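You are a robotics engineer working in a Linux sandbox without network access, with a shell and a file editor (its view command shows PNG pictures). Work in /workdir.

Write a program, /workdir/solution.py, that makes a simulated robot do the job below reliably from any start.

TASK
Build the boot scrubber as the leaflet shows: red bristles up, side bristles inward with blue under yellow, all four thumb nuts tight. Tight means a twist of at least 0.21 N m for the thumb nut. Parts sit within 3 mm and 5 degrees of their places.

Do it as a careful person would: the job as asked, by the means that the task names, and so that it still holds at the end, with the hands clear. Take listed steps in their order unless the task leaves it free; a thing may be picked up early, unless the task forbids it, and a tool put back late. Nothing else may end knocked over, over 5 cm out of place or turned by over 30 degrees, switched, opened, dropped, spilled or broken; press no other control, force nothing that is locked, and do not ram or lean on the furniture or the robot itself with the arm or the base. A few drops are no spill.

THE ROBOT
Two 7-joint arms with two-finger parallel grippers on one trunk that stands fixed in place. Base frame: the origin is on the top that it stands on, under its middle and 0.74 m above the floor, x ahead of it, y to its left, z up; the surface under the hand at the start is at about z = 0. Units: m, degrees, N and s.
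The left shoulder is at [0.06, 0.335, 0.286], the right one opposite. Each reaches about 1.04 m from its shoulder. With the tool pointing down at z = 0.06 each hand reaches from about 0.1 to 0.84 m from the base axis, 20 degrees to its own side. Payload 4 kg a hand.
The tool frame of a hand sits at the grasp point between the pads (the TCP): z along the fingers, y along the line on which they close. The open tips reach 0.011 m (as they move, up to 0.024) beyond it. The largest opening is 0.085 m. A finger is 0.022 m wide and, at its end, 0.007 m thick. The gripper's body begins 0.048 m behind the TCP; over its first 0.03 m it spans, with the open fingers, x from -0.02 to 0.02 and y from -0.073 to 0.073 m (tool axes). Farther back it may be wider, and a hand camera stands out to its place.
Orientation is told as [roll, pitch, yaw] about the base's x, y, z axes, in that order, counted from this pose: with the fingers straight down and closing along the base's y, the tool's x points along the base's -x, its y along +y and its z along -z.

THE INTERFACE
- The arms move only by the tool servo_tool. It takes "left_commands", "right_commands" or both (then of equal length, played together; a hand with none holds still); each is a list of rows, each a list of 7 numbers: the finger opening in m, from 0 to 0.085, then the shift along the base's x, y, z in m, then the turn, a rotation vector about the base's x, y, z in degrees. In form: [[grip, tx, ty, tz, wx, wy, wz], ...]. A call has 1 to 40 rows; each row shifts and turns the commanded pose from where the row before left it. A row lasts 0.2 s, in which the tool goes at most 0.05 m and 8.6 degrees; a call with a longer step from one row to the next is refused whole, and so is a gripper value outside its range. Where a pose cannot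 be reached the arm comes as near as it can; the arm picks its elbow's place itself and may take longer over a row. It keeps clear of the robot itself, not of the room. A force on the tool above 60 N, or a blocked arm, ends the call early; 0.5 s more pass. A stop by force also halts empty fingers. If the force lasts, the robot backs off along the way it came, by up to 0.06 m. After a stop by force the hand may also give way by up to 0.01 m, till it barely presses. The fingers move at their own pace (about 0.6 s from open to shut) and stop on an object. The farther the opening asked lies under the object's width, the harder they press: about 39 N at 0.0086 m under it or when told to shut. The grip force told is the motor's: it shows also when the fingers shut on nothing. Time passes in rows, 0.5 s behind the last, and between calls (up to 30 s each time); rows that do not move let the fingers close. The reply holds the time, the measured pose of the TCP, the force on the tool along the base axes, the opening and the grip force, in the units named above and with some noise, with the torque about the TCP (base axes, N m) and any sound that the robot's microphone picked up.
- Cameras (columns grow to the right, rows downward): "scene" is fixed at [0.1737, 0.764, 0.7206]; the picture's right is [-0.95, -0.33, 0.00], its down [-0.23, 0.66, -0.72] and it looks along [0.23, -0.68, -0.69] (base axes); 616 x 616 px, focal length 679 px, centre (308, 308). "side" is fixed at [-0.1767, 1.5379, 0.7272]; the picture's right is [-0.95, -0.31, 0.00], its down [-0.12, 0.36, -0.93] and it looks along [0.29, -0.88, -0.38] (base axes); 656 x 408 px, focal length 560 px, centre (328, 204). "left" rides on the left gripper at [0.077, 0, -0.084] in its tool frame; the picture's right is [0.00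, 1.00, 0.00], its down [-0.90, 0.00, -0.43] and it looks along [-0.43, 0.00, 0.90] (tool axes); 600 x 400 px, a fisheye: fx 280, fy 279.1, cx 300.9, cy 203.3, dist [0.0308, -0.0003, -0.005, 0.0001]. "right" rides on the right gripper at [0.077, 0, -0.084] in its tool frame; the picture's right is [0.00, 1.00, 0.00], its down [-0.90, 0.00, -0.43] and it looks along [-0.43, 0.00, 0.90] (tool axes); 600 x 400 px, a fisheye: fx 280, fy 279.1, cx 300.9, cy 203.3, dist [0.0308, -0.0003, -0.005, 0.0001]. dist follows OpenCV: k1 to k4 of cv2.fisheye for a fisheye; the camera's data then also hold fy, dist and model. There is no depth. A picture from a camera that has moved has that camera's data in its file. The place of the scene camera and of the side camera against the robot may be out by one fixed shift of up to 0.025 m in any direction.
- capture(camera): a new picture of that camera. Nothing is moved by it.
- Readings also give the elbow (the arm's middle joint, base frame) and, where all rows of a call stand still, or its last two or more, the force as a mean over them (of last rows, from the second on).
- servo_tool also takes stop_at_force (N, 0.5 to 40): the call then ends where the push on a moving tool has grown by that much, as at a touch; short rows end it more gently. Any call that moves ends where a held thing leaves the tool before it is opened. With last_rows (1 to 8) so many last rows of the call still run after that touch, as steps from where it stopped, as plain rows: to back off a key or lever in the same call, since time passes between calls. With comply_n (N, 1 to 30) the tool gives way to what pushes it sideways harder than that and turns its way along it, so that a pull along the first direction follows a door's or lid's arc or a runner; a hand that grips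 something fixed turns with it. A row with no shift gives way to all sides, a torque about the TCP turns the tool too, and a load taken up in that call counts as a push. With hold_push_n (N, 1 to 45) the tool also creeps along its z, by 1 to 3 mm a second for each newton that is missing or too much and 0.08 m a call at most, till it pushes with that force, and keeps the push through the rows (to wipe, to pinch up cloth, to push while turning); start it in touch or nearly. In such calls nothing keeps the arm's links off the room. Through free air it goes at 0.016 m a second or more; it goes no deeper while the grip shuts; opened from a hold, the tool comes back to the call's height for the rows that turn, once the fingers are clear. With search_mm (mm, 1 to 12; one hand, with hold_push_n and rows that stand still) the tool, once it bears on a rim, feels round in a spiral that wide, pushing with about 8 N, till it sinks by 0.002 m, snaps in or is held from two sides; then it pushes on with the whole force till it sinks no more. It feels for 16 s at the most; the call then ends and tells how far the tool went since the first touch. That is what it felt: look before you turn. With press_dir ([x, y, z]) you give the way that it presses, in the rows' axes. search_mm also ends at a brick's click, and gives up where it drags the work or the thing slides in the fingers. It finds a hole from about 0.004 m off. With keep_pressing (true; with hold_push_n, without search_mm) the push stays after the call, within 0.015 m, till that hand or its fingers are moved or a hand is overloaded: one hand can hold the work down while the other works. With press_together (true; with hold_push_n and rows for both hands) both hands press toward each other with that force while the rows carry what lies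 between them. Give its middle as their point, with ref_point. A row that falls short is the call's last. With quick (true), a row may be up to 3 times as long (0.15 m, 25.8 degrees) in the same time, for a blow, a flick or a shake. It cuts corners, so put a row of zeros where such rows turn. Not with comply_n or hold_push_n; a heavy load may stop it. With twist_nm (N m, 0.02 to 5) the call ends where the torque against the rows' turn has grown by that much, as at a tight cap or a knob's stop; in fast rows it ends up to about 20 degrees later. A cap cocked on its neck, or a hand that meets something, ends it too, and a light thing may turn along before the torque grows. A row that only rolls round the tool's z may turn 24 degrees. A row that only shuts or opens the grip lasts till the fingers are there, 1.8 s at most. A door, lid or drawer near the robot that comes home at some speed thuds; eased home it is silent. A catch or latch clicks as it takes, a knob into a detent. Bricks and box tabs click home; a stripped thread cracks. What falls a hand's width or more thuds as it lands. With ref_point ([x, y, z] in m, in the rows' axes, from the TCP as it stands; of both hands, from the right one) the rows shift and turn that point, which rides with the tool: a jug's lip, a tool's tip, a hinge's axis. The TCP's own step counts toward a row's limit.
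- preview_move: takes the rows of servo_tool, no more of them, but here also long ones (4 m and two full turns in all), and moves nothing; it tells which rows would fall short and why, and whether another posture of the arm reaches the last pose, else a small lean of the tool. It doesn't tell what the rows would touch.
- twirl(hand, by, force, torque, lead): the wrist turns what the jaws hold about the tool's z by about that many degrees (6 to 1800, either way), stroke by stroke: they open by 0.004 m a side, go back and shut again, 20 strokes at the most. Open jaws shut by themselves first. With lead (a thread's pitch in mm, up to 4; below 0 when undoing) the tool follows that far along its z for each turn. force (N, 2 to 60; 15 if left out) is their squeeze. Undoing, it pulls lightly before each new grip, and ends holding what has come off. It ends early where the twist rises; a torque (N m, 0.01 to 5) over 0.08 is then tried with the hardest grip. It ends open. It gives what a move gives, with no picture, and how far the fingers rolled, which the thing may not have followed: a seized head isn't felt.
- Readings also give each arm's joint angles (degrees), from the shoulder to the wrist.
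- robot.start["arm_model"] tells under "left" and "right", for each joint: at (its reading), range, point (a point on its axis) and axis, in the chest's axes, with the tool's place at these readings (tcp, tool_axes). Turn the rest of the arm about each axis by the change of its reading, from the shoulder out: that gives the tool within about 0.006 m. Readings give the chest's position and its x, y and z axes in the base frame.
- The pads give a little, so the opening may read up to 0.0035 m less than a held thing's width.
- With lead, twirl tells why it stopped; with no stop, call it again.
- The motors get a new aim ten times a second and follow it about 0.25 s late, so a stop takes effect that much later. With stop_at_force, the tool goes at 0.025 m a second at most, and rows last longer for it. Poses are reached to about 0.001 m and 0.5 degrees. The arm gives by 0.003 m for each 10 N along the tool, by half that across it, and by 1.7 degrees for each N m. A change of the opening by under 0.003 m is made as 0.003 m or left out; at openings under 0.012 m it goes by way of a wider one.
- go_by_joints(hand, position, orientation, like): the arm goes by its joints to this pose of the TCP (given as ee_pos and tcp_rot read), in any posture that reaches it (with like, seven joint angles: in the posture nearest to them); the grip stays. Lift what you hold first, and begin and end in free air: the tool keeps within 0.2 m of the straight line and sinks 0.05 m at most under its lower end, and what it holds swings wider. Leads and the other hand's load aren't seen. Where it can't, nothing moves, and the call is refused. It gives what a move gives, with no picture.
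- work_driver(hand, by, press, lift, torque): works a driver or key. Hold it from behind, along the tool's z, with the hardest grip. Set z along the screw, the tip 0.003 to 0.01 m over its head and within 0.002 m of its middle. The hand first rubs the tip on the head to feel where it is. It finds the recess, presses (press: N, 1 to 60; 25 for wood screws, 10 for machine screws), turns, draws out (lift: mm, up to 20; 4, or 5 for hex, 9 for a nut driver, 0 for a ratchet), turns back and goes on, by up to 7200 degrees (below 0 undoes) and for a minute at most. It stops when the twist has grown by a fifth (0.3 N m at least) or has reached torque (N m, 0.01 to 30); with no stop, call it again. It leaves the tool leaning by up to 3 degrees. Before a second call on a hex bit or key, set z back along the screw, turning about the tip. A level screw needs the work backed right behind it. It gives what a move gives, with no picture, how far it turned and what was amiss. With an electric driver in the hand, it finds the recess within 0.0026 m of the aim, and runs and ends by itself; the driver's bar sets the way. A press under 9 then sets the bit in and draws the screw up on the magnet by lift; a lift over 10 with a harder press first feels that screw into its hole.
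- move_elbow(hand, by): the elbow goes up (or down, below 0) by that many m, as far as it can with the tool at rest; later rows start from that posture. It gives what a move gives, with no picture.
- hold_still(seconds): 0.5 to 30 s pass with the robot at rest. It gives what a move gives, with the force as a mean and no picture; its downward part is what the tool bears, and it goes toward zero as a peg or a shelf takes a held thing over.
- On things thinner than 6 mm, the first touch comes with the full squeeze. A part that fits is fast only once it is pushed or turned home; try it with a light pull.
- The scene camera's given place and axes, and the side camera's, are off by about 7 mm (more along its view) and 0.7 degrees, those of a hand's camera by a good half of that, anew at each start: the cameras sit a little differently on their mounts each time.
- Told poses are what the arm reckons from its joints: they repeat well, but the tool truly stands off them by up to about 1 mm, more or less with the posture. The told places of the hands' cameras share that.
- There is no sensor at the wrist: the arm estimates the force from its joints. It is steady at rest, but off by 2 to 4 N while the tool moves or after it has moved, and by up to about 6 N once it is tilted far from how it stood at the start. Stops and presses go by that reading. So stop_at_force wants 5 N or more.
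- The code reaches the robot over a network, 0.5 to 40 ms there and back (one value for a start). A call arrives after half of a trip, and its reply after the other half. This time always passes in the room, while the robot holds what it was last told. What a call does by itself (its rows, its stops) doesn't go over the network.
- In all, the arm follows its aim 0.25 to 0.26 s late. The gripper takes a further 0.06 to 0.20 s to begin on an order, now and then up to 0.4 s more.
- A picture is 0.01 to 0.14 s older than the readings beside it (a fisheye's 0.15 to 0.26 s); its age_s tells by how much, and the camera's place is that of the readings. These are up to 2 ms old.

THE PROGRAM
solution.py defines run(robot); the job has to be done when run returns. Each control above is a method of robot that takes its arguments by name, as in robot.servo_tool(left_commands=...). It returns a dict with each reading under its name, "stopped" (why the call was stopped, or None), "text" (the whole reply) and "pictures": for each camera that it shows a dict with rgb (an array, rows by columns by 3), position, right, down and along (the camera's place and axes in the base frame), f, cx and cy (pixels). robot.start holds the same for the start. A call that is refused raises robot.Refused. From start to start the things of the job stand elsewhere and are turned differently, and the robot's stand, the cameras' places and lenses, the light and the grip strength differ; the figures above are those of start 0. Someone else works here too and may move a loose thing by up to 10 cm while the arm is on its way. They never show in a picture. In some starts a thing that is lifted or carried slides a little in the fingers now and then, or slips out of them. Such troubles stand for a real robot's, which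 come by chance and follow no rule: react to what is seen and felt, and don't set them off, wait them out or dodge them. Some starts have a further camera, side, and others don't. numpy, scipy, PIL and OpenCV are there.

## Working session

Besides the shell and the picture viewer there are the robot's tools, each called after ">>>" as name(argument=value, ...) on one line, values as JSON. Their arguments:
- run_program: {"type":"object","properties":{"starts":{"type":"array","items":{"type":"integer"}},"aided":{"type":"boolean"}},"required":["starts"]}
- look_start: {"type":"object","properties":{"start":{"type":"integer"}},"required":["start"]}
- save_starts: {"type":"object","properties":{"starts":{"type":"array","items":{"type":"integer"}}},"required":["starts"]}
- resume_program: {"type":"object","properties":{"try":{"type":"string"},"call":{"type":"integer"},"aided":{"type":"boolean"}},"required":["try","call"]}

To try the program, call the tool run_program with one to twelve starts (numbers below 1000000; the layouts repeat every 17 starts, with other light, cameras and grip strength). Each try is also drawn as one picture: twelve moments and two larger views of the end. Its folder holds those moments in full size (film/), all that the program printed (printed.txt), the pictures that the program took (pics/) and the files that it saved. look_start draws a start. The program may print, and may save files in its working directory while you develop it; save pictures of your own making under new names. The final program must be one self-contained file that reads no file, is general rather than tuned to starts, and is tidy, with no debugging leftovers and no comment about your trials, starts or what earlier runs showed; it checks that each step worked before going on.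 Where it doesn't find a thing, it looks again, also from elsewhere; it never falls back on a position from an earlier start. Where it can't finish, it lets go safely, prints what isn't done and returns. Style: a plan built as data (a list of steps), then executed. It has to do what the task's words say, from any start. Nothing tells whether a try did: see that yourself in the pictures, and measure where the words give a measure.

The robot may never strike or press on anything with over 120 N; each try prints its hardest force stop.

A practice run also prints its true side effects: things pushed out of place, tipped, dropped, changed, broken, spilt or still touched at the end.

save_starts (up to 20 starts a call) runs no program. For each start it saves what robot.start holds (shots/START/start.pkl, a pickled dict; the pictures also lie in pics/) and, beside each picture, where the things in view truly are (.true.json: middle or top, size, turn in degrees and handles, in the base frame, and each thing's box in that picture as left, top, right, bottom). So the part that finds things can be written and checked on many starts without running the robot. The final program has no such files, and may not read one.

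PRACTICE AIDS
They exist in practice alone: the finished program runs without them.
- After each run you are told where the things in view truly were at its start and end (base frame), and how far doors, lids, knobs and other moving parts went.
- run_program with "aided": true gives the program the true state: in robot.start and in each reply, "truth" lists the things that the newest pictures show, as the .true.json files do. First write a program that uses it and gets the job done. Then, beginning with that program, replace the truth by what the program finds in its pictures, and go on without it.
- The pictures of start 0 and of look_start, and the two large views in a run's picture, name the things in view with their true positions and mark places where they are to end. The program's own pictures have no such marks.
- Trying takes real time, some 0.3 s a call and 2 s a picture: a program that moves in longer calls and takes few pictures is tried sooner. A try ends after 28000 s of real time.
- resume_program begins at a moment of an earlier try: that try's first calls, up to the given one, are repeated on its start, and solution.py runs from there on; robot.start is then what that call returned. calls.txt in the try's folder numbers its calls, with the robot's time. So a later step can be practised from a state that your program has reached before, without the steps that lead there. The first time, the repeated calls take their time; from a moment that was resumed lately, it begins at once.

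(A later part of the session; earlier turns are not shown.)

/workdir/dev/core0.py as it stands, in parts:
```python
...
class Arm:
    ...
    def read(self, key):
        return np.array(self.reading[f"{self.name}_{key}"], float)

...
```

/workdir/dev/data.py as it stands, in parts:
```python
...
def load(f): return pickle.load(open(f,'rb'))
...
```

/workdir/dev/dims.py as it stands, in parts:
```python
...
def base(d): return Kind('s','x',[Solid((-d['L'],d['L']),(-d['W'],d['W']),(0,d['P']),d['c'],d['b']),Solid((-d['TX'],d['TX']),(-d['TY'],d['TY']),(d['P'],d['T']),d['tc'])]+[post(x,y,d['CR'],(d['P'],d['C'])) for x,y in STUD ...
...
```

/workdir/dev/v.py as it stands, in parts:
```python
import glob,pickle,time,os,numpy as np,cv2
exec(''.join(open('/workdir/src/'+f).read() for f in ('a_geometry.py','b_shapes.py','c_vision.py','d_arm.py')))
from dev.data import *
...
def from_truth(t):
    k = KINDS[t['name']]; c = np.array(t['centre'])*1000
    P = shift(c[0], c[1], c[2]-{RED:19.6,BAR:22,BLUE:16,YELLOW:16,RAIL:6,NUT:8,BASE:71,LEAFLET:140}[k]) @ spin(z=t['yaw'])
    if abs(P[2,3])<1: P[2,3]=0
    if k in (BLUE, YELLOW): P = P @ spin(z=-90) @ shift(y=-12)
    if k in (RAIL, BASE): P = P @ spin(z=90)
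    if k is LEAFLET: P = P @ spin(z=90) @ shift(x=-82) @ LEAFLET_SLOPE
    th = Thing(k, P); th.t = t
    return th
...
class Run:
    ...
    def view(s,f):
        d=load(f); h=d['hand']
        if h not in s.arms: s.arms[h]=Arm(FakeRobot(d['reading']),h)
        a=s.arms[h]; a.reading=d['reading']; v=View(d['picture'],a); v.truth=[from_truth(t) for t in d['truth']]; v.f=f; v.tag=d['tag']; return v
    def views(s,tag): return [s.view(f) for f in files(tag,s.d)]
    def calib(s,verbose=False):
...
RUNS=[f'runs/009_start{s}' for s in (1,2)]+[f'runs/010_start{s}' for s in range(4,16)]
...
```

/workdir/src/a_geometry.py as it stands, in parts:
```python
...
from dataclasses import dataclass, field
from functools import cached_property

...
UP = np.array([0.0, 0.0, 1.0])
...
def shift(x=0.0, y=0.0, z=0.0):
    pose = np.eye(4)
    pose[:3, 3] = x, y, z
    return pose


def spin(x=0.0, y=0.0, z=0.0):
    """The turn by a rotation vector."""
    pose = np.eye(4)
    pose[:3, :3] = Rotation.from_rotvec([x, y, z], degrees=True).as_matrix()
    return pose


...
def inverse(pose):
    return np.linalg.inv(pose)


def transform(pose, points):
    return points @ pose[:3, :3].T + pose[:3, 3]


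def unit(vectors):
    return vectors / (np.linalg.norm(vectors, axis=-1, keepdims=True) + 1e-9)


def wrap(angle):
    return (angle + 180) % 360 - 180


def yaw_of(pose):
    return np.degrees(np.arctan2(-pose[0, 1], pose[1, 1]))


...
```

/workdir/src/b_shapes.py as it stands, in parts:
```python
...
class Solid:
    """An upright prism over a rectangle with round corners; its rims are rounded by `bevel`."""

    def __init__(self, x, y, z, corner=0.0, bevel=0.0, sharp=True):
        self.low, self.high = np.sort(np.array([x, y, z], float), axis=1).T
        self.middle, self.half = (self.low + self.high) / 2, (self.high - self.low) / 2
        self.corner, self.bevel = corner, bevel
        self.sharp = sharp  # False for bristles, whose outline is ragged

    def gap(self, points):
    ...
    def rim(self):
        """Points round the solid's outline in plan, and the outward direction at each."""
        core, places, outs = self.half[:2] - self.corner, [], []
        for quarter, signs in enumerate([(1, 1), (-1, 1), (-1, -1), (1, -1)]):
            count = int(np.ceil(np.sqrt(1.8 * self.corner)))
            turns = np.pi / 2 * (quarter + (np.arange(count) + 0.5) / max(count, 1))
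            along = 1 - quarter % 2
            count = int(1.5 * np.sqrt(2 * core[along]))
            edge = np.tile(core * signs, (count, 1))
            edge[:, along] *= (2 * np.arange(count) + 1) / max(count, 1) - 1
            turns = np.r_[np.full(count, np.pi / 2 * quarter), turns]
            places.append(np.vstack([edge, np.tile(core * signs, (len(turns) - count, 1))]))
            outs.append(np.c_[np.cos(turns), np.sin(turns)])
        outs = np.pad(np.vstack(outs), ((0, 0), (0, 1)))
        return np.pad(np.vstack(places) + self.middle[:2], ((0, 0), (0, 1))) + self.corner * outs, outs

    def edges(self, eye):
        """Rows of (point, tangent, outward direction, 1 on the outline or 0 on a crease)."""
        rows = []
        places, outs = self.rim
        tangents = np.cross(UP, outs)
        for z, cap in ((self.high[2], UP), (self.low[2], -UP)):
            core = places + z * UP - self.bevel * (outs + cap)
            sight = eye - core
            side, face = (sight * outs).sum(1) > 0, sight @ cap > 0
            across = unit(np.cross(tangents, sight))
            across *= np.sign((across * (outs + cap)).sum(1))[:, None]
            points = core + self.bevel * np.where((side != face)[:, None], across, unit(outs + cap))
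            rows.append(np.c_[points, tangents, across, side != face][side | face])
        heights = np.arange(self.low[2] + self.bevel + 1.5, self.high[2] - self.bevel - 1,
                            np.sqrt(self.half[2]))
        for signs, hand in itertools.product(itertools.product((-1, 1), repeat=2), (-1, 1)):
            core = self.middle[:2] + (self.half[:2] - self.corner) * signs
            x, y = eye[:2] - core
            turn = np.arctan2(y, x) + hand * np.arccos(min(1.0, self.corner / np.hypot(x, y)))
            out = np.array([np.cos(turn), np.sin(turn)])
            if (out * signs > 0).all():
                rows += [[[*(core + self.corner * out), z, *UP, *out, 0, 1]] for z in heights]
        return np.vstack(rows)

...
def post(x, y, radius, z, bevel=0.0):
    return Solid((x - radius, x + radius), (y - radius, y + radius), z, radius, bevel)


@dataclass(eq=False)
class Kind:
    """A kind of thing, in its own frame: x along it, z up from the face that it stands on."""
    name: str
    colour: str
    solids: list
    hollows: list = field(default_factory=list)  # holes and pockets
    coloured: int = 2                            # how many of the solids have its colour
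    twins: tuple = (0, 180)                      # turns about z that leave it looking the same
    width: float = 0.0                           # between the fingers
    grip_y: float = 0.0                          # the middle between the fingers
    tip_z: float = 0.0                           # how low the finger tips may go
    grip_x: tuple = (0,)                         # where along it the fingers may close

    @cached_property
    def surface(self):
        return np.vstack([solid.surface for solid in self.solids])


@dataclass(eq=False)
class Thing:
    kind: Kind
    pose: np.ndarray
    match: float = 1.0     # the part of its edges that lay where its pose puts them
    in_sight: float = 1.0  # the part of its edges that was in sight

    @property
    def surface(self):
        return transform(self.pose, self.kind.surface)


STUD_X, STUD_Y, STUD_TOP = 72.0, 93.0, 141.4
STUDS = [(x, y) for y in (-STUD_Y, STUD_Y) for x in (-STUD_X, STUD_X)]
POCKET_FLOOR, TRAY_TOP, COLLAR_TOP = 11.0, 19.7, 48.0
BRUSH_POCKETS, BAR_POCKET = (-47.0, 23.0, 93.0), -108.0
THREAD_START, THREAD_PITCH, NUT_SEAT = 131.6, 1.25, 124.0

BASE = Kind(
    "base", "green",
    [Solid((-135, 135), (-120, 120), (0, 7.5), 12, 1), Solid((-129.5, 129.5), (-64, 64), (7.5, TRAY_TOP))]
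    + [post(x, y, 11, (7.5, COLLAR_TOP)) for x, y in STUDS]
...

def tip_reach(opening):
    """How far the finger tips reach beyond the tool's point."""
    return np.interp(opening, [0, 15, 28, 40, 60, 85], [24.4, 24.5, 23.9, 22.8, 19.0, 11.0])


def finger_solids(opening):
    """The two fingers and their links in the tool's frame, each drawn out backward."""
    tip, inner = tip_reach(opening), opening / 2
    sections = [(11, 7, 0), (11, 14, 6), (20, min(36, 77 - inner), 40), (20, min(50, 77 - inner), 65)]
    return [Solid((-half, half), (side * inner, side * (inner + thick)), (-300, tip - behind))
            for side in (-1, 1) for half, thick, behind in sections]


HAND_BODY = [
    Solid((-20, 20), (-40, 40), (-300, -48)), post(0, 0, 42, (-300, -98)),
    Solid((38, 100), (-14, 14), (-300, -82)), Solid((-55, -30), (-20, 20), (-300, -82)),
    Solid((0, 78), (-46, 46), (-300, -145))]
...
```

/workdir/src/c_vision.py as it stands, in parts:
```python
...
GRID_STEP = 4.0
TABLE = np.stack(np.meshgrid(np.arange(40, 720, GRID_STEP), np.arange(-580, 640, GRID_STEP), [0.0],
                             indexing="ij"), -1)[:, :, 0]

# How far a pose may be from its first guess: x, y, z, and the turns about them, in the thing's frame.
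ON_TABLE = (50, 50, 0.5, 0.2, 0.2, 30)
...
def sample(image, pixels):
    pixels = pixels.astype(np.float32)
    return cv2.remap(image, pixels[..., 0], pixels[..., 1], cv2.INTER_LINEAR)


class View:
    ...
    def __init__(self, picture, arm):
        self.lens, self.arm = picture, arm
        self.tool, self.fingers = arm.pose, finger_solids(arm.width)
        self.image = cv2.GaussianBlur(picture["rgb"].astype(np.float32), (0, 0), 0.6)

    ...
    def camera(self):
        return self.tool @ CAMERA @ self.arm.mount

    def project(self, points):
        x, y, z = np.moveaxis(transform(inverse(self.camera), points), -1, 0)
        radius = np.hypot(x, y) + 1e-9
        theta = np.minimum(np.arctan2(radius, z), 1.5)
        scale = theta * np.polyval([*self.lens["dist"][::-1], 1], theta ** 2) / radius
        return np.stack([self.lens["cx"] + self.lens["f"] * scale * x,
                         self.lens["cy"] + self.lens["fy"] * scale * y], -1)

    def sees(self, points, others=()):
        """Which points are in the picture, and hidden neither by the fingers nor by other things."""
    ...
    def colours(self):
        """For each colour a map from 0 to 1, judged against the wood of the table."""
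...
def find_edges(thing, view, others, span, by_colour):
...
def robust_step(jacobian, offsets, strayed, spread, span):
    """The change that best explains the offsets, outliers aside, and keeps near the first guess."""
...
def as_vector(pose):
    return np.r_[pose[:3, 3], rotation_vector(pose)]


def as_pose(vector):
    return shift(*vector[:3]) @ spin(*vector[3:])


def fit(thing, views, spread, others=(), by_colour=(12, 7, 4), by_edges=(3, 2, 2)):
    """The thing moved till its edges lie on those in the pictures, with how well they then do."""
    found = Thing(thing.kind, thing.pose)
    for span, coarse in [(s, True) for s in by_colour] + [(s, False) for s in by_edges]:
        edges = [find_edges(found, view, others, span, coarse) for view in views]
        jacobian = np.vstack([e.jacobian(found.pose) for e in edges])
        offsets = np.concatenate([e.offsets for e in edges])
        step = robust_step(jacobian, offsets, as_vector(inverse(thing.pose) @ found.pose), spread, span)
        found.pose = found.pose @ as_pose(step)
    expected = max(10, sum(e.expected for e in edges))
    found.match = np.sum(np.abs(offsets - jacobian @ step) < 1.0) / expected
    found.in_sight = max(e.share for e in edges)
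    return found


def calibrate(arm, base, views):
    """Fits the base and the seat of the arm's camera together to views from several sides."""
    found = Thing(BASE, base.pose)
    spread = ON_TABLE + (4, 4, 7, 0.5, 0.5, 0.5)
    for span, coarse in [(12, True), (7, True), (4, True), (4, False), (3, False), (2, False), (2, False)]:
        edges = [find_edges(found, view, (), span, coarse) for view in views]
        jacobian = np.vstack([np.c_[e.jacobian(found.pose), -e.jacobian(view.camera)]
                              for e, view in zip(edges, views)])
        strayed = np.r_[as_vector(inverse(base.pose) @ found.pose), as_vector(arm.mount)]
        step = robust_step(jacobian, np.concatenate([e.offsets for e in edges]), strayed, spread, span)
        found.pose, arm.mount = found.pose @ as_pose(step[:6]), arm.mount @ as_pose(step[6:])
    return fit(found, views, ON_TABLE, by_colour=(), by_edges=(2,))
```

```bash
cd /workdir; sed -i 's/count = int(1.5 \* np.sqrt(2 \* core\[along\]))/count = int(2.1 * np.sqrt(abs(core[along])))/' src/b_shapes.py; (python3 -m dev.dims side rail nut & python3 -m dev.dims base; wait) 2>&1 | tail
```

```text
side 24 match 0.89 z 0.03 {'L': 90.06, 'W': 15.04, 'H': 31.81, 'c': 4.49, 'b': 0.77, 'r': 5.0}
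rail 12 match 0.91 z 0.04 {'L': 89.98, 'W': 14.13, 'H': 12.15, 'c': 4.39, 'b': 1.5, 'r': 4.98}
nut 12 match 0.76 z -0.03 {'R': 14.96, 'F': 6.36, 'H': 15.29, 'Q': 8.56, 'r': 4.0}
base 12 match 0.90 z -0.19 {'L': 135.07, 'W': 120.11, 'P': 8.24, 'c': 15.82, 'b': 1.59, 'TX': 129.24, 'TY': 63.79, 'T': 19.64, 'tc': 1.17, 'CR': 10.66, 'C': 47.84, 'SR': 3.7, 'S': 141.41, 'px': 20.85, 'py': 50.82, 'bx': 12.76, 'by': 55.87}
```

```bash
cd /workdir/src; python3 - <<'EOF'
import re
s=open('b_shapes.py').read()
s=s.replace('''    def __init__(self, x, y, z, corner=0.0, bevel=0.0, sharp=True):''','''    def __init__(self, x, y, z, corner=0.0, bevel=0.0, sharp=True, gloss=0.15):''')
s=s.replace('''        self.sharp = sharp  # False for bristles, whose outline is ragged
''','''        self.sharp = sharp  # False where the edges are of no use for measuring, as of bristles
        self.gloss = gloss  # a side seen more flatly than this (a sine) only mirrors what it stands on
''')
s=s.replace("side, face = (sight * outs).sum(1) > 0, sight @ cap > 0","side, face = (unit(sight) * outs).sum(1) > self.gloss, sight @ cap > 0")
a=s.index('@dataclass(eq=False)\nclass Kind'); b=s.index('def tip_reach')
s=s[:a]+'''@dataclass(eq=False)
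class Kind:
    """A kind of thing, in its own frame: x along it, z up from the face that it stands on."""
    name: str
    colour: str
    solids: list
    hollows: list = field(default_factory=list)  # holes and pockets
    coloured: int = 2                            # how many of the solids have its colour
    twins: tuple = (0, 180)                      # turns about z that leave it the same
    rests: tuple = (spin(),)                     # how it can lie; the first is the right way up
    width: float = 0.0                           # between the fingers
    grip_y: float = 0.0                          # the middle between the fingers
    tip_z: float = 0.0                           # how low the finger tips may go
    grip_x: tuple = (0,)                         # where along it the fingers may close

    @cached_property
    def surface(self):
        return np.vstack([solid.surface for solid in self.solids])

    def lying(self, rest):
        """Its pose when it lies that way on the origin."""
        return shift(z=-transform(rest, self.surface)[:, 2].min()) @ rest


@dataclass(eq=False)
class Thing:
    kind: Kind
    pose: np.ndarray
    match: float = 1.0     # the part of its edges that lay where its pose puts them
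    in_sight: float = 1.0  # the part of its edges that was in sight

    @property
    def surface(self):
        return transform(self.pose, self.kind.surface)

    def gap(self, points):
        local = transform(inverse(self.pose), points)
        return np.min([solid.gap(local) for solid in self.kind.solids], axis=0)


STUD_X, STUD_Y, STUD_TOP = 72.0, 93.0, 141.4
STUDS = [(x, y) for y in (-STUD_Y, STUD_Y) for x in (-STUD_X, STUD_X)]
POCKET_FLOOR, TRAY_TOP, COLLAR_TOP = 11.0, 19.8, 48.0
BRUSH_POCKETS, BAR_POCKET = (93.0, 23.0, -47.0), -108.0
THREAD_START, THREAD_PITCH, NUT_SEAT = 131.6, 1.25, 124.0

BASE = Kind(
    "base", "green",
    [Solid((-135, 135), (-120, 120), (0, 8.2), 16, 1.5),
     Solid((-129.3, 129.3), (-63.8, 63.8), (8.2, TRAY_TOP), 1)]
    + [post(x, y, 10.8, (8.2, COLLAR_TOP)) for x, y in STUDS]
    + [post(x, y, 3.8, (COLLAR_TOP, STUD_TOP), 0.9) for x, y in STUDS],
    [Solid((x - 20.9, x + 20.9), (-50.9, 50.9), (POCKET_FLOOR, TRAY_TOP)) for x in BRUSH_POCKETS]
    + [Solid((BAR_POCKET - 12.9, BAR_POCKET + 12.9), (-55.9, 55.9), (POCKET_FLOOR, TRAY_TOP))],
    coloured=1, twins=(0,))
RED = Kind(
    "red brush", "red",
    [Solid((-50, 50), (-20, 20), (0, 18), 4, 0.6), Solid((-46, 46), (-17, 17), (18, 39), sharp=False)],
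    width=40, tip_z=11.5, grip_x=(0, -10, 10, -20, 20))
BAR = Kind(
    "mud bar", "steel",
    [Solid((-55, 55), (-12, 12), (0, 6), 1, 0.5, gloss=1), Solid((-55, 55), (-3, 3), (6, 44), 1, 1, gloss=1)],
    width=6, tip_z=15, grip_x=(0, -12, 12, -24, 24))
BLUE, YELLOW = (Kind(
    colour + " brush", colour,
    [Solid((-90, 90), (-15, 15), (0, 32), 4.5, 0.9), Solid((-55, 55), (15, 37), (4, 28), sharp=False)],
    [post(x, 0, 5, (0, 32)) for x in (-STUD_X, STUD_X)],
    twins=(0,), width=52, grip_y=11, tip_z=8, grip_x=(0, -12, 12, -24, 24, -36, 36))
    for colour in ("blue", "yellow"))
RAIL = Kind(
    "rail", "green",
    [Solid((-90, 90), (-14, 14), (0, 12), 4.4, 1)],
    [post(x, 0, 5, (0, 12)) for x in (-STUD_X, STUD_X)],
    width=28, tip_z=2.2, grip_x=(0, -12, 12, -24, 24, -36, 36))
NUT = Kind(
    "thumb nut", "dark", [post(0, 0, 14.9, (6.2, 15.6), 0.3), post(0, 0, 8.8, (0, 6.2))],
    [post(0, 0, 4, (0, 15.6))], twins=tuple(range(0, 360, 20)), width=30.4, tip_z=2.5)
LEAFLET = Kind("leaflet", "white", [Solid((0, 322), (-210, 210), (-2, 0))], twins=(0,), rests=(spin(y=-60),))
COLUMN = Kind("arm column", "white", [post(0, 0, 50, (0, 330))])
PARTS = {RED: 3, BAR: 1, BLUE: 2, YELLOW: 2, RAIL: 2, NUT: 4}


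'''+s[b:]
s=s.replace("Solid((-20, 20), (-40, 40), (-300, -48))","Solid((-20, 20), (-40, 40), (-300, -50))")
open('b_shapes.py','w').write(s)

s=open('c_vision.py').read()
s=s.replace("finger_solids(arm.width)","finger_solids(arm.width) + HAND_BODY[:1]")
s=s.replace("# How far a pose may be from its first guess: x, y, z, and the turns about them, in the thing's frame.","# How far a pose may be from its first guess: along x, y and z, and turned about them.")
a=s.index('def fit('); b=s.index('def calibrate')
s=s[:a]+'''def fit(thing, views, spread, others=(), by_colour=(12, 7, 4), by_edges=(3, 2, 2), axes=spin()):
    """The thing, moved till its edges lie on those in the pictures.  The spread is along the axes;
    by_colour and by_edges tell for each round how many pixels to either side an edge is looked for."""
    frame = axes.copy()
    frame[:3, 3] = transform(thing.pose, thing.kind.solids[0].middle)
    found, change = Thing(thing.kind, thing.pose), np.eye(4)
    for span, coarse in [(s, True) for s in by_colour] + [(s, False) for s in by_edges]:
        edges = [find_edges(found, view, others, span, coarse) for view in views]
        jacobian = np.vstack([e.jacobian(frame @ change) for e in edges])
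        offsets = np.concatenate([e.offsets for e in edges])
        step = robust_step(jacobian, offsets, as_vector(change), spread, span)
        change = change @ as_pose(step)
        found.pose = frame @ change @ inverse(frame) @ thing.pose
    found.match = np.sum(np.abs(offsets - jacobian @ step) < 1.0) / max(10, sum(e.expected for e in edges))
    found.in_sight = max(e.share for e in edges)
    return found


'''+s[b:]
s=s.replace("found = Thing(BASE, base.pose)","found = Thing(base.kind, base.pose)")
s+='''@lru_cache(maxsize=None)
def stencil(kind, rest, yaw):
    """The weights that single out the thing's colour in a top view, when it lies that way."""
    pose = spin(z=yaw) @ kind.lying(kind.rests[rest])
    size = int(np.abs(kind.surface).max() * 1.45 / GRID_STEP) + 5
    shape = np.zeros((2 * size + 1, 2 * size + 1), np.uint8)
    for number, solid in enumerate(kind.solids):
        points = transform(pose, solid.surface)
        cells = points[points[:, 2] < 60, 1::-1] / GRID_STEP + size
        if len(cells):
            hull = cv2.convexHull(np.round(16 * cells).astype(np.int32))
            cv2.fillConvexPoly(shape, hull, int(number < kind.coloured), shift=4)
    ring = cv2.dilate(shape, np.ones((7, 7))) - shape
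    return (shape / shape.sum() - 0.6 * ring / ring.sum()).astype(np.float32)


def guesses(kind, rest, view):
    """Poses at which the view shows the thing's colour in about its shape."""
    lying = kind.lying(kind.rests[rest])
    places = TABLE + 0.7 * min(40, transform(lying, kind.solids[0].surface)[:, 2].max() + 6) * UP
    top = sample(view.colours[kind.colour], view.project(places))
    top[top > 0] *= view.sees(places[top > 0])
    turns = np.arange(0, 360 // len(kind.twins), 10)
    for yaws in np.array_split(turns, max(1, len(turns) // 18)):
        scores = np.array([cv2.filter2D(top, -1, stencil(kind, rest, yaw), borderType=cv2.BORDER_CONSTANT)
                           for yaw in yaws])
        best = scores.max(0)
        peaks = np.argwhere((best > 0.25) & (best >= cv2.dilate(best, np.ones((9, 9)))))
        for row, column in sorted(peaks, key=lambda peak: -best[tuple(peak)])[:8]:
            yield shift(*TABLE[row, column]) @ spin(z=yaws[scores[:, row, column].argmax()]) @ lying


def colour_share(thing, view, others=()):
    """How much of what the view shows of the thing has its colour."""
    points = transform(thing.pose, np.vstack(
        [(s.surface - s.middle) * 0.8 + s.middle for s in thing.kind.solids[:thing.kind.coloured]]))
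    points = points[::1 + len(points) // 300]
    points = points[view.sees(points, others)]
    return sample(view.colours[thing.kind.colour], view.project(points)[None]).mean() if len(points) else 0


'''
open('c_vision.py','w').write(s)
s=open('a_geometry.py').read()
s=s.replace("import cached_property","import cached_property, lru_cache")
open('a_geometry.py','w').write(s)
EOF
cd /workdir; sed -i 's/shift(y=-12)/shift(y=-11)/; s/@ LEAFLET_SLOPE/@ LEAFLET.rests[0]/' dev/v.py
cat > dev/det.py <<'EOF'
from dev.v import *
import sys
def err(f,t):
    d=np.linalg.norm((f.pose-t.pose)[:2,3]); a=0 if f.kind is NUT else min(abs(wrap(yaw_of(f.pose)-yaw_of(t.pose)+w)) for w in f.kind.twins); return d,a
rows=[]
for d in RUNS[int(sys.argv[1])::2]:
    r=Run(d).calib()
    for v in r.views('side')+r.views('hover_*')[::2]+r.views('base')[::4]:
        t0=time.time()
        for k in list(PARTS)+[LEAFLET]+([BASE] if v.tag=='base' else []):
            T=[t for t in v.truth if t.kind is k]
            for g in guesses(k,0,v):
                f=fit(Thing(k,g),[v],ON_TABLE)
                e=min([err(f,t)+(t.pose[2,3],) for t in T]+[(999,0,0)])
                rows.append(dict(k=k.name,f=v.f,tag=v.tag,e=e[0],a=e[1],z=e[2],m=f.match,s=f.in_sight,c=colour_share(f,v),p=f.pose,hit=True))
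            for t in T:
                if t.pose[2,3]<1: rows.append(dict(k=k.name,f=v.f,tag=v.tag,hit=False,p=t.pose,s=v.sees(t.surface[::5],[u for u in v.truth if u.kind is BASE and u is not t]).mean(),r=np.linalg.norm((t.pose-v.camera)[:2,3])/v.camera[2,3]))
    print(d,time.time()-t0,flush=True)
pickle.dump(rows,open(f'dev/det{sys.argv[1]}.pkl','wb'))
EOF
(python3 -m dev.det 0 & python3 -m dev.det 1; wait) 2>&1 | tail -5
cat > dev/detsum.py <<'EOF'
import pickle,numpy as np
rows=sum([pickle.load(open(f'dev/det{i}.pkl','rb')) for i in (0,1)],[])
for k in sorted({r['k'] for r in rows}):
    H=[r for r in rows if r['k']==k and r['hit']]; T=[r for r in rows if r['k']==k and not r['hit']]
    good=[r for r in H if r['e']<4 and r['a']<3 and r['s']>0.5]; bad=[r for r in H if (r['e']>8 or r['a']>8) and r['s']>0.5 and not (r['z']>3 and r['e']<60)]
    pc=lambda L,key,q:np.round(np.percentile([r[key] for r in L],q),2) if L else None
    vis=[t for t in T if t['s']>(0.85 if k!='leaflet' else 0.25) and t['r']<(1.0 if k!='leaflet' else 9)]
    miss=[t for t in vis if not any(r['f']==t['f'] and np.linalg.norm((r['p']-t['p'])[:2,3])<5 and r['a']<4 for r in H)]
    print(k,'good',len(good),'m',pc(good,'m',[1,10,50]),'c',pc(good,'c',[1,10,50]),'e',pc(good,'e',[50,95]),'| bad',len(bad),'m',pc(bad,'m',[50,95,100]),'top',[(round(r['m'],2),round(float(r['c']),2),int(r['e'])) for r in sorted(bad,key=lambda r:-r['m']*min(r['c'],.7))[:5]],'| miss',len(miss),'/',len(vis),[m['f'][9:-4] for m in miss[:3]])
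EOF
python3 dev/detsum.py | sed 's/np.float64//g'
```

```text
runs/010_start11 2.6507561206817627
runs/010_start12 2.626098394393921
runs/010_start13 2.8466684818267822
runs/010_start14 2.899296522140503
runs/010_start15 2.8115077018737793
base good 28 m [0.86 0.89 0.93] c [0.32 0.32 0.33] e [0.67 1.11] | bad 196 m [0.4  0.68 0.7 ] top [((0.66), 0.39, 0), ((0.68), 0.35, 0), ((0.69), 0.35, 0), ((0.62), 0.38, 1), ((0.69), 0.34, 0)] | miss 0 / 28 []
blue brush good 268 m [0.62 0.96 0.99] c [0.83 0.93 0.98] e [0.77 1.96] | bad 713 m [0.24 0.46 0.97] top [((0.97), 0.78, 0), ((0.67), 0.94, 204), ((0.56), 0.91, 21), ((0.55), 0.92, 21), ((0.53), 0.98, 190)] | miss 0 / 142 []
leaflet good 0 m None c None e None | bad 110 m [0.33 0.49 0.52] top [((0.52), 0.64, 999), ((0.49), 0.65, 999), ((0.48), 0.65, 999), ((0.51), 0.61, 999), ((0.51), 0.61, 999)] | miss 0 / 0 []
mud bar good 28 m [0.38 0.69 0.77] c [0.65 0.85 0.98] e [1.23 2.32] | bad 1299 m [0.34 0.55 0.7 ] top [((0.7), 0.97, 361), ((0.69), 0.97, 361), ((0.69), 0.97, 361), ((0.69), 0.71, 783), ((0.66), 0.9, 343)] | miss 6 / 33 ['start4/p035_hover_steel', 'start6/p014_hover_red', 'start14/p025_hover_red']
rail good 154 m [0.55 0.85 0.98] c [0.7  0.81 0.94] e [1.03 2.97] | bad 678 m [0.32 0.59 0.71] top [((0.71), 0.82, 8), ((0.71), 0.97, 15), ((0.7), 0.98, 250), ((0.69), 0.72, 45), ((0.69), 0.97, 289)] | miss 4 / 85 ['start4/p012_side', 'start7/p012_side', 'start11/p012_side']
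red brush good 182 m [0.53 0.76 0.96] c [0.61 0.7  0.97] e [0.92 2.49] | bad 228 m [0.47 0.74 0.88] top [((0.88), 0.69, 40), ((0.82), 0.74, 44), ((0.81), 0.95, 39), ((0.79), 0.82, 41), ((0.79), 0.88, 36)] | miss 1 / 152 ['start6/p012_side']
thumb nut good 259 m [0.62 0.8  0.88] c [0.73 0.86 0.97] e [0.81 2.35] | bad 1107 m [0.31 0.68 0.96] top [((0.96), 0.9, 278), ((0.95), 0.94, 230), ((0.95), 0.99, 261), ((0.93), 1.0, 261), ((0.9), 0.97, 260)] | miss 6 / 187 ['start4/p025_hover_red', 'start4/p035_hover_steel', 'start8/p014_hover_red']
yellow brush good 237 m [0.94 0.97 0.99] c [0.97 0.99 1.  ] e [0.96 2.28] | bad 251 m [0.36 0.55 0.67] top [((0.67), 0.93, 9), ((0.65), 1.0, 9), ((0.64), 0.95, 9), ((0.59), 0.93, 13), ((0.59), 1.0, 447)] | miss 1 / 128 ['start13/p014_hover_red']
```

```bash
cd /workdir; cat src/a_geometry.py src/b_shapes.py
```

```text
"""Builds the boot scrubber in the order of its leaflet.

Every part is found with the hand cameras by fitting its outline to the pictures.  Lengths are
in millimetres and angles in degrees; a pose is a 4 x 4 matrix, in the robot's base frame unless
something else is said.
"""
import itertools
from dataclasses import dataclass, field
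from functools import cached_property, lru_cache

import cv2
import numpy as np
from scipy.spatial.transform import Rotation


class Trouble(Exception):
    """An attempt has failed; the step can be tried again."""


class Impasse(Exception):
    """The job can't be carried on."""


# ---------------------------------------------------------------------------------------- poses

UP = np.array([0.0, 0.0, 1.0])
DOWN = np.diag([-1.0, 1.0, -1.0, 1.0])  # the tool with its fingers straight down, at yaw 0


def shift(x=0.0, y=0.0, z=0.0):
    pose = np.eye(4)
    pose[:3, 3] = x, y, z
    return pose


def spin(x=0.0, y=0.0, z=0.0):
    """The turn by a rotation vector."""
    pose = np.eye(4)
    pose[:3, :3] = Rotation.from_rotvec([x, y, z], degrees=True).as_matrix()
    return pose


def rotation_vector(pose):
    return Rotation.from_matrix(pose[:3, :3]).as_rotvec(degrees=True)


def inverse(pose):
    return np.linalg.inv(pose)


def transform(pose, points):
    return points @ pose[:3, :3].T + pose[:3, 3]


def unit(vectors):
    return vectors / (np.linalg.norm(vectors, axis=-1, keepdims=True) + 1e-9)


def wrap(angle):
    return (angle + 180) % 360 - 180


def yaw_of(pose):
    return np.degrees(np.arctan2(-pose[0, 1], pose[1, 1]))


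def lean_of(pose):
    return np.degrees(np.arccos(min(1.0, abs(pose[2, 2]))))


def distance(a, b):
    return np.linalg.norm(a[:3, 3] - b[:3, 3])


def angle(a, b):
    return np.linalg.norm(rotation_vector(inverse(a) @ b))


def at_height(pose, z):
    return shift(z=z - pose[2, 3]) @ pose


# --------------------------------------------------------------------------------------- shapes

class Solid:
    """An upright prism over a rectangle with round corners; its rims are rounded by `bevel`."""

    def __init__(self, x, y, z, corner=0.0, bevel=0.0, sharp=True, gloss=0.15):
        self.low, self.high = np.sort(np.array([x, y, z], float), axis=1).T
        self.middle, self.half = (self.low + self.high) / 2, (self.high - self.low) / 2
        self.corner, self.bevel = corner, bevel
        self.sharp = sharp  # False where the edges are of no use for measuring, as of bristles
        self.gloss = gloss  # a side seen more flatly than this (a sine) only mirrors what it stands on

    def gap(self, points):
        """The distance of each point from the solid, below zero inside it."""
        over = np.abs(points - self.middle) - self.half
        side = over[:, :2] + self.corner
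        side = np.hypot(*np.maximum(side, 0).T) + np.minimum(side.max(1), 0) - self.corner
        return (np.hypot(np.maximum(side, 0), np.maximum(over[:, 2], 0))
                + np.minimum(np.maximum(side, over[:, 2]), 0))

    def hides(self, eye, points, margin):
        """Which of the points lie behind the solid's box, grown by the margin."""
        sight = eye - points + 1e-9
        a, b = (self.low - margin - points) / sight, (self.high + margin - points) / sight
        enter, leave = np.minimum(a, b).max(1), np.maximum(a, b).min(1)
        return (enter < leave) & (leave > 0) & (enter < 1)

    @cached_property
    def surface(self):
        """Points all over the solid, at most 5 mm apart."""
        axes = [np.linspace(-h, h, int(np.ceil(h / 2.5)) + 1) for h in self.half]
        grid = np.stack(np.meshgrid(*axes), -1).reshape(-1, 3)
        grid = grid[(np.abs(grid) > self.half - 1e-6).any(1)]
        core = np.clip(grid[:, :2], self.corner - self.half[:2], self.half[:2] - self.corner)
        out = grid[:, :2] - core
        grid[:, :2] = core + unit(out) * np.minimum(np.hypot(*out.T), self.corner)[:, None]
        return grid + self.middle

    @cached_property
    def rim(self):
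        """Points round the solid's outline in plan, and the outward direction at each."""
        core, places, outs = self.half[:2] - self.corner, [], []
        for quarter, signs in enumerate([(1, 1), (-1, 1), (-1, -1), (1, -1)]):
            count = int(np.ceil(np.sqrt(1.8 * self.corner)))
            turns = np.pi / 2 * (quarter + (np.arange(count) + 0.5) / max(count, 1))
            along = 1 - quarter % 2
            count = int(2.1 * np.sqrt(abs(core[along])))
            edge = np.tile(core * signs, (count, 1))
            edge[:, along] *= (2 * np.arange(count) + 1) / max(count, 1) - 1
            turns = np.r_[np.full(count, np.pi / 2 * quarter), turns]
            places.append(np.vstack([edge, np.tile(core * signs, (len(turns) - count, 1))]))
            outs.append(np.c_[np.cos(turns), np.sin(turns)])
        outs = np.pad(np.vstack(outs), ((0, 0), (0, 1)))
        return np.pad(np.vstack(places) + self.middle[:2], ((0, 0), (0, 1))) + self.corner * outs, outs

    def edges(self, eye):
        """Rows of (point, tangent, outward direction, 1 on the outline or 0 on a crease)."""
        rows = []
        places, outs = self.rim
        tangents = np.cross(UP, outs)
        for z, cap in ((self.high[2], UP), (self.low[2], -UP)):
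            core = places + z * UP - self.bevel * (outs + cap)
            sight = eye - core
            side, face = (unit(sight) * outs).sum(1) > self.gloss, sight @ cap > 0
            across = unit(np.cross(tangents, sight))
            across *= np.sign((across * (outs + cap)).sum(1))[:, None]
            points = core + self.bevel * np.where((side != face)[:, None], across, unit(outs + cap))
            rows.append(np.c_[points, tangents, across, side != face][side | face])
        heights = np.arange(self.low[2] + self.bevel + 1.5, self.high[2] - self.bevel - 1,
                            np.sqrt(self.half[2]))
        for signs, hand in itertools.product(itertools.product((-1, 1), repeat=2), (-1, 1)):
            core = self.middle[:2] + (self.half[:2] - self.corner) * signs
            x, y = eye[:2] - core
            turn = np.arctan2(y, x) + hand * np.arccos(min(1.0, self.corner / np.hypot(x, y)))
            out = np.array([np.cos(turn), np.sin(turn)])
            if (out * signs > 0).all():
                rows += [[[*(core + self.corner * out), z, *UP, *out, 0, 1]] for z in heights]
        return np.vstack(rows)

    def mouth(self, eye):
        """The same for a hollow of this shape: its rim on the side that faces the eye."""
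        places, outs = self.rim
        points = places + (self.high if eye[2] > self.middle[2] else self.low)[2] * UP
        tangents = np.cross(UP, outs)
        return np.c_[points, tangents, unit(np.cross(tangents, eye - points)), np.zeros(len(points))]


def post(x, y, radius, z, bevel=0.0):
    return Solid((x - radius, x + radius), (y - radius, y + radius), z, radius, bevel)


@dataclass(eq=False)
class Kind:
    """A kind of thing, in its own frame: x along it, z up from the face that it stands on."""
    name: str
    colour: str
    solids: list
    hollows: list = field(default_factory=list)  # holes and pockets
    coloured: int = 2                            # how many of the solids have its colour
    twins: tuple = (0, 180)                      # turns about z that leave it the same
    rests: tuple = (spin(),)                     # how it can lie; the first is the right way up
    width: float = 0.0                           # between the fingers
    grip_y: float = 0.0                          # the middle between the fingers
    tip_z: float = 0.0                           # how low the finger tips may go
    grip_x: tuple = (0,)                         # where along it the fingers may close

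    @cached_property
    def surface(self):
        return np.vstack([solid.surface for solid in self.solids])

    def lying(self, rest):
        """Its pose when it lies that way on the origin."""
        return shift(z=-transform(rest, self.surface)[:, 2].min()) @ rest


@dataclass(eq=False)
class Thing:
    kind: Kind
    pose: np.ndarray
    match: float = 1.0     # the part of its edges that lay where its pose puts them
    in_sight: float = 1.0  # the part of its edges that was in sight

    @property
    def surface(self):
        return transform(self.pose, self.kind.surface)

    def gap(self, points):
        local = transform(inverse(self.pose), points)
        return np.min([solid.gap(local) for solid in self.kind.solids], axis=0)


STUD_X, STUD_Y, STUD_TOP = 72.0, 93.0, 141.4
STUDS = [(x, y) for y in (-STUD_Y, STUD_Y) for x in (-STUD_X, STUD_X)]
POCKET_FLOOR, TRAY_TOP, COLLAR_TOP = 11.0, 19.8, 48.0
BRUSH_POCKETS, BAR_POCKET = (93.0, 23.0, -47.0), -108.0
THREAD_START, THREAD_PITCH, NUT_SEAT = 131.6, 1.25, 124.0

BASE = Kind(
    "base", "green",
    [Solid((-135, 135), (-120, 120), (0, 8.2), 16, 1.5),
     Solid((-129.3, 129.3), (-63.8, 63.8), (8.2, TRAY_TOP), 1)]
    + [post(x, y, 10.8, (8.2, COLLAR_TOP)) for x, y in STUDS]
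    + [post(x, y, 3.8, (COLLAR_TOP, STUD_TOP), 0.9) for x, y in STUDS],
    [Solid((x - 20.9, x + 20.9), (-50.9, 50.9), (POCKET_FLOOR, TRAY_TOP)) for x in BRUSH_POCKETS]
    + [Solid((BAR_POCKET - 12.9, BAR_POCKET + 12.9), (-55.9, 55.9), (POCKET_FLOOR, TRAY_TOP))],
    coloured=1, twins=(0,))
RED = Kind(
    "red brush", "red",
    [Solid((-50, 50), (-20, 20), (0, 18), 4, 0.6), Solid((-46, 46), (-17, 17), (18, 39), sharp=False)],
    width=40, tip_z=11.5, grip_x=(0, -10, 10, -20, 20))
BAR = Kind(
    "mud bar", "steel",
    [Solid((-55, 55), (-12, 12), (0, 6), 1, 0.5, gloss=1), Solid((-55, 55), (-3, 3), (6, 44), 1, 1, gloss=1)],
    width=6, tip_z=15, grip_x=(0, -12, 12, -24, 24))
BLUE, YELLOW = (Kind(
    colour + " brush", colour,
    [Solid((-90, 90), (-15, 15), (0, 32), 4.5, 0.9), Solid((-55, 55), (15, 37), (4, 28), sharp=False)],
    [post(x, 0, 5, (0, 32)) for x in (-STUD_X, STUD_X)],
    twins=(0,), width=52, grip_y=11, tip_z=8, grip_x=(0, -12, 12, -24, 24, -36, 36))
    for colour in ("blue", "yellow"))
RAIL = Kind(
    "rail", "green",
    [Solid((-90, 90), (-14, 14), (0, 12), 4.4, 1)],
    [post(x, 0, 5, (0, 12)) for x in (-STUD_X, STUD_X)],
    width=28, tip_z=2.2, grip_x=(0, -12, 12, -24, 24, -36, 36))
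NUT = Kind(
    "thumb nut", "dark", [post(0, 0, 14.9, (6.2, 15.6), 0.3), post(0, 0, 8.8, (0, 6.2))],
    [post(0, 0, 4, (0, 15.6))], twins=tuple(range(0, 360, 20)), width=30.4, tip_z=2.5)
LEAFLET = Kind("leaflet", "white", [Solid((0, 322), (-210, 210), (-2, 0))], twins=(0,), rests=(spin(y=-60),))
COLUMN = Kind("arm column", "white", [post(0, 0, 50, (0, 330))])
PARTS = {RED: 3, BAR: 1, BLUE: 2, YELLOW: 2, RAIL: 2, NUT: 4}


def tip_reach(opening):
    """How far the finger tips reach beyond the tool's point."""
    return np.interp(opening, [0, 15, 28, 40, 60, 85], [24.4, 24.5, 23.9, 22.8, 19.0, 11.0])


def finger_solids(opening):
    """The two fingers and their links in the tool's frame, each drawn out backward."""
    tip, inner = tip_reach(opening), opening / 2
    sections = [(11, 7, 0), (11, 14, 6), (20, min(36, 77 - inner), 40), (20, min(50, 77 - inner), 65)]
    return [Solid((-half, half), (side * inner, side * (inner + thick)), (-300, tip - behind))
            for side in (-1, 1) for half, thick, behind in sections]


HAND_BODY = [
    Solid((-20, 20), (-40, 40), (-300, -50)), post(0, 0, 42, (-300, -98)),
    Solid((38, 100), (-14, 14), (-300, -82)), Solid((-55, -30), (-20, 20), (-300, -82)),
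    Solid((0, 78), (-46, 46), (-300, -145))]


def hand_clearance(tool, opening, points):
    """The least distance between the hand at this pose and the points."""
    local = transform(inverse(tool), points)
    local = local[(np.abs(local[:, 0] - 22) < 105) & (np.abs(local[:, 1]) < 100) & (local[:, 2] < 50)]
    if not len(local):
        return 25.0
    return min(25.0, *(solid.gap(local).min() for solid in finger_solids(opening) + HAND_BODY))
```

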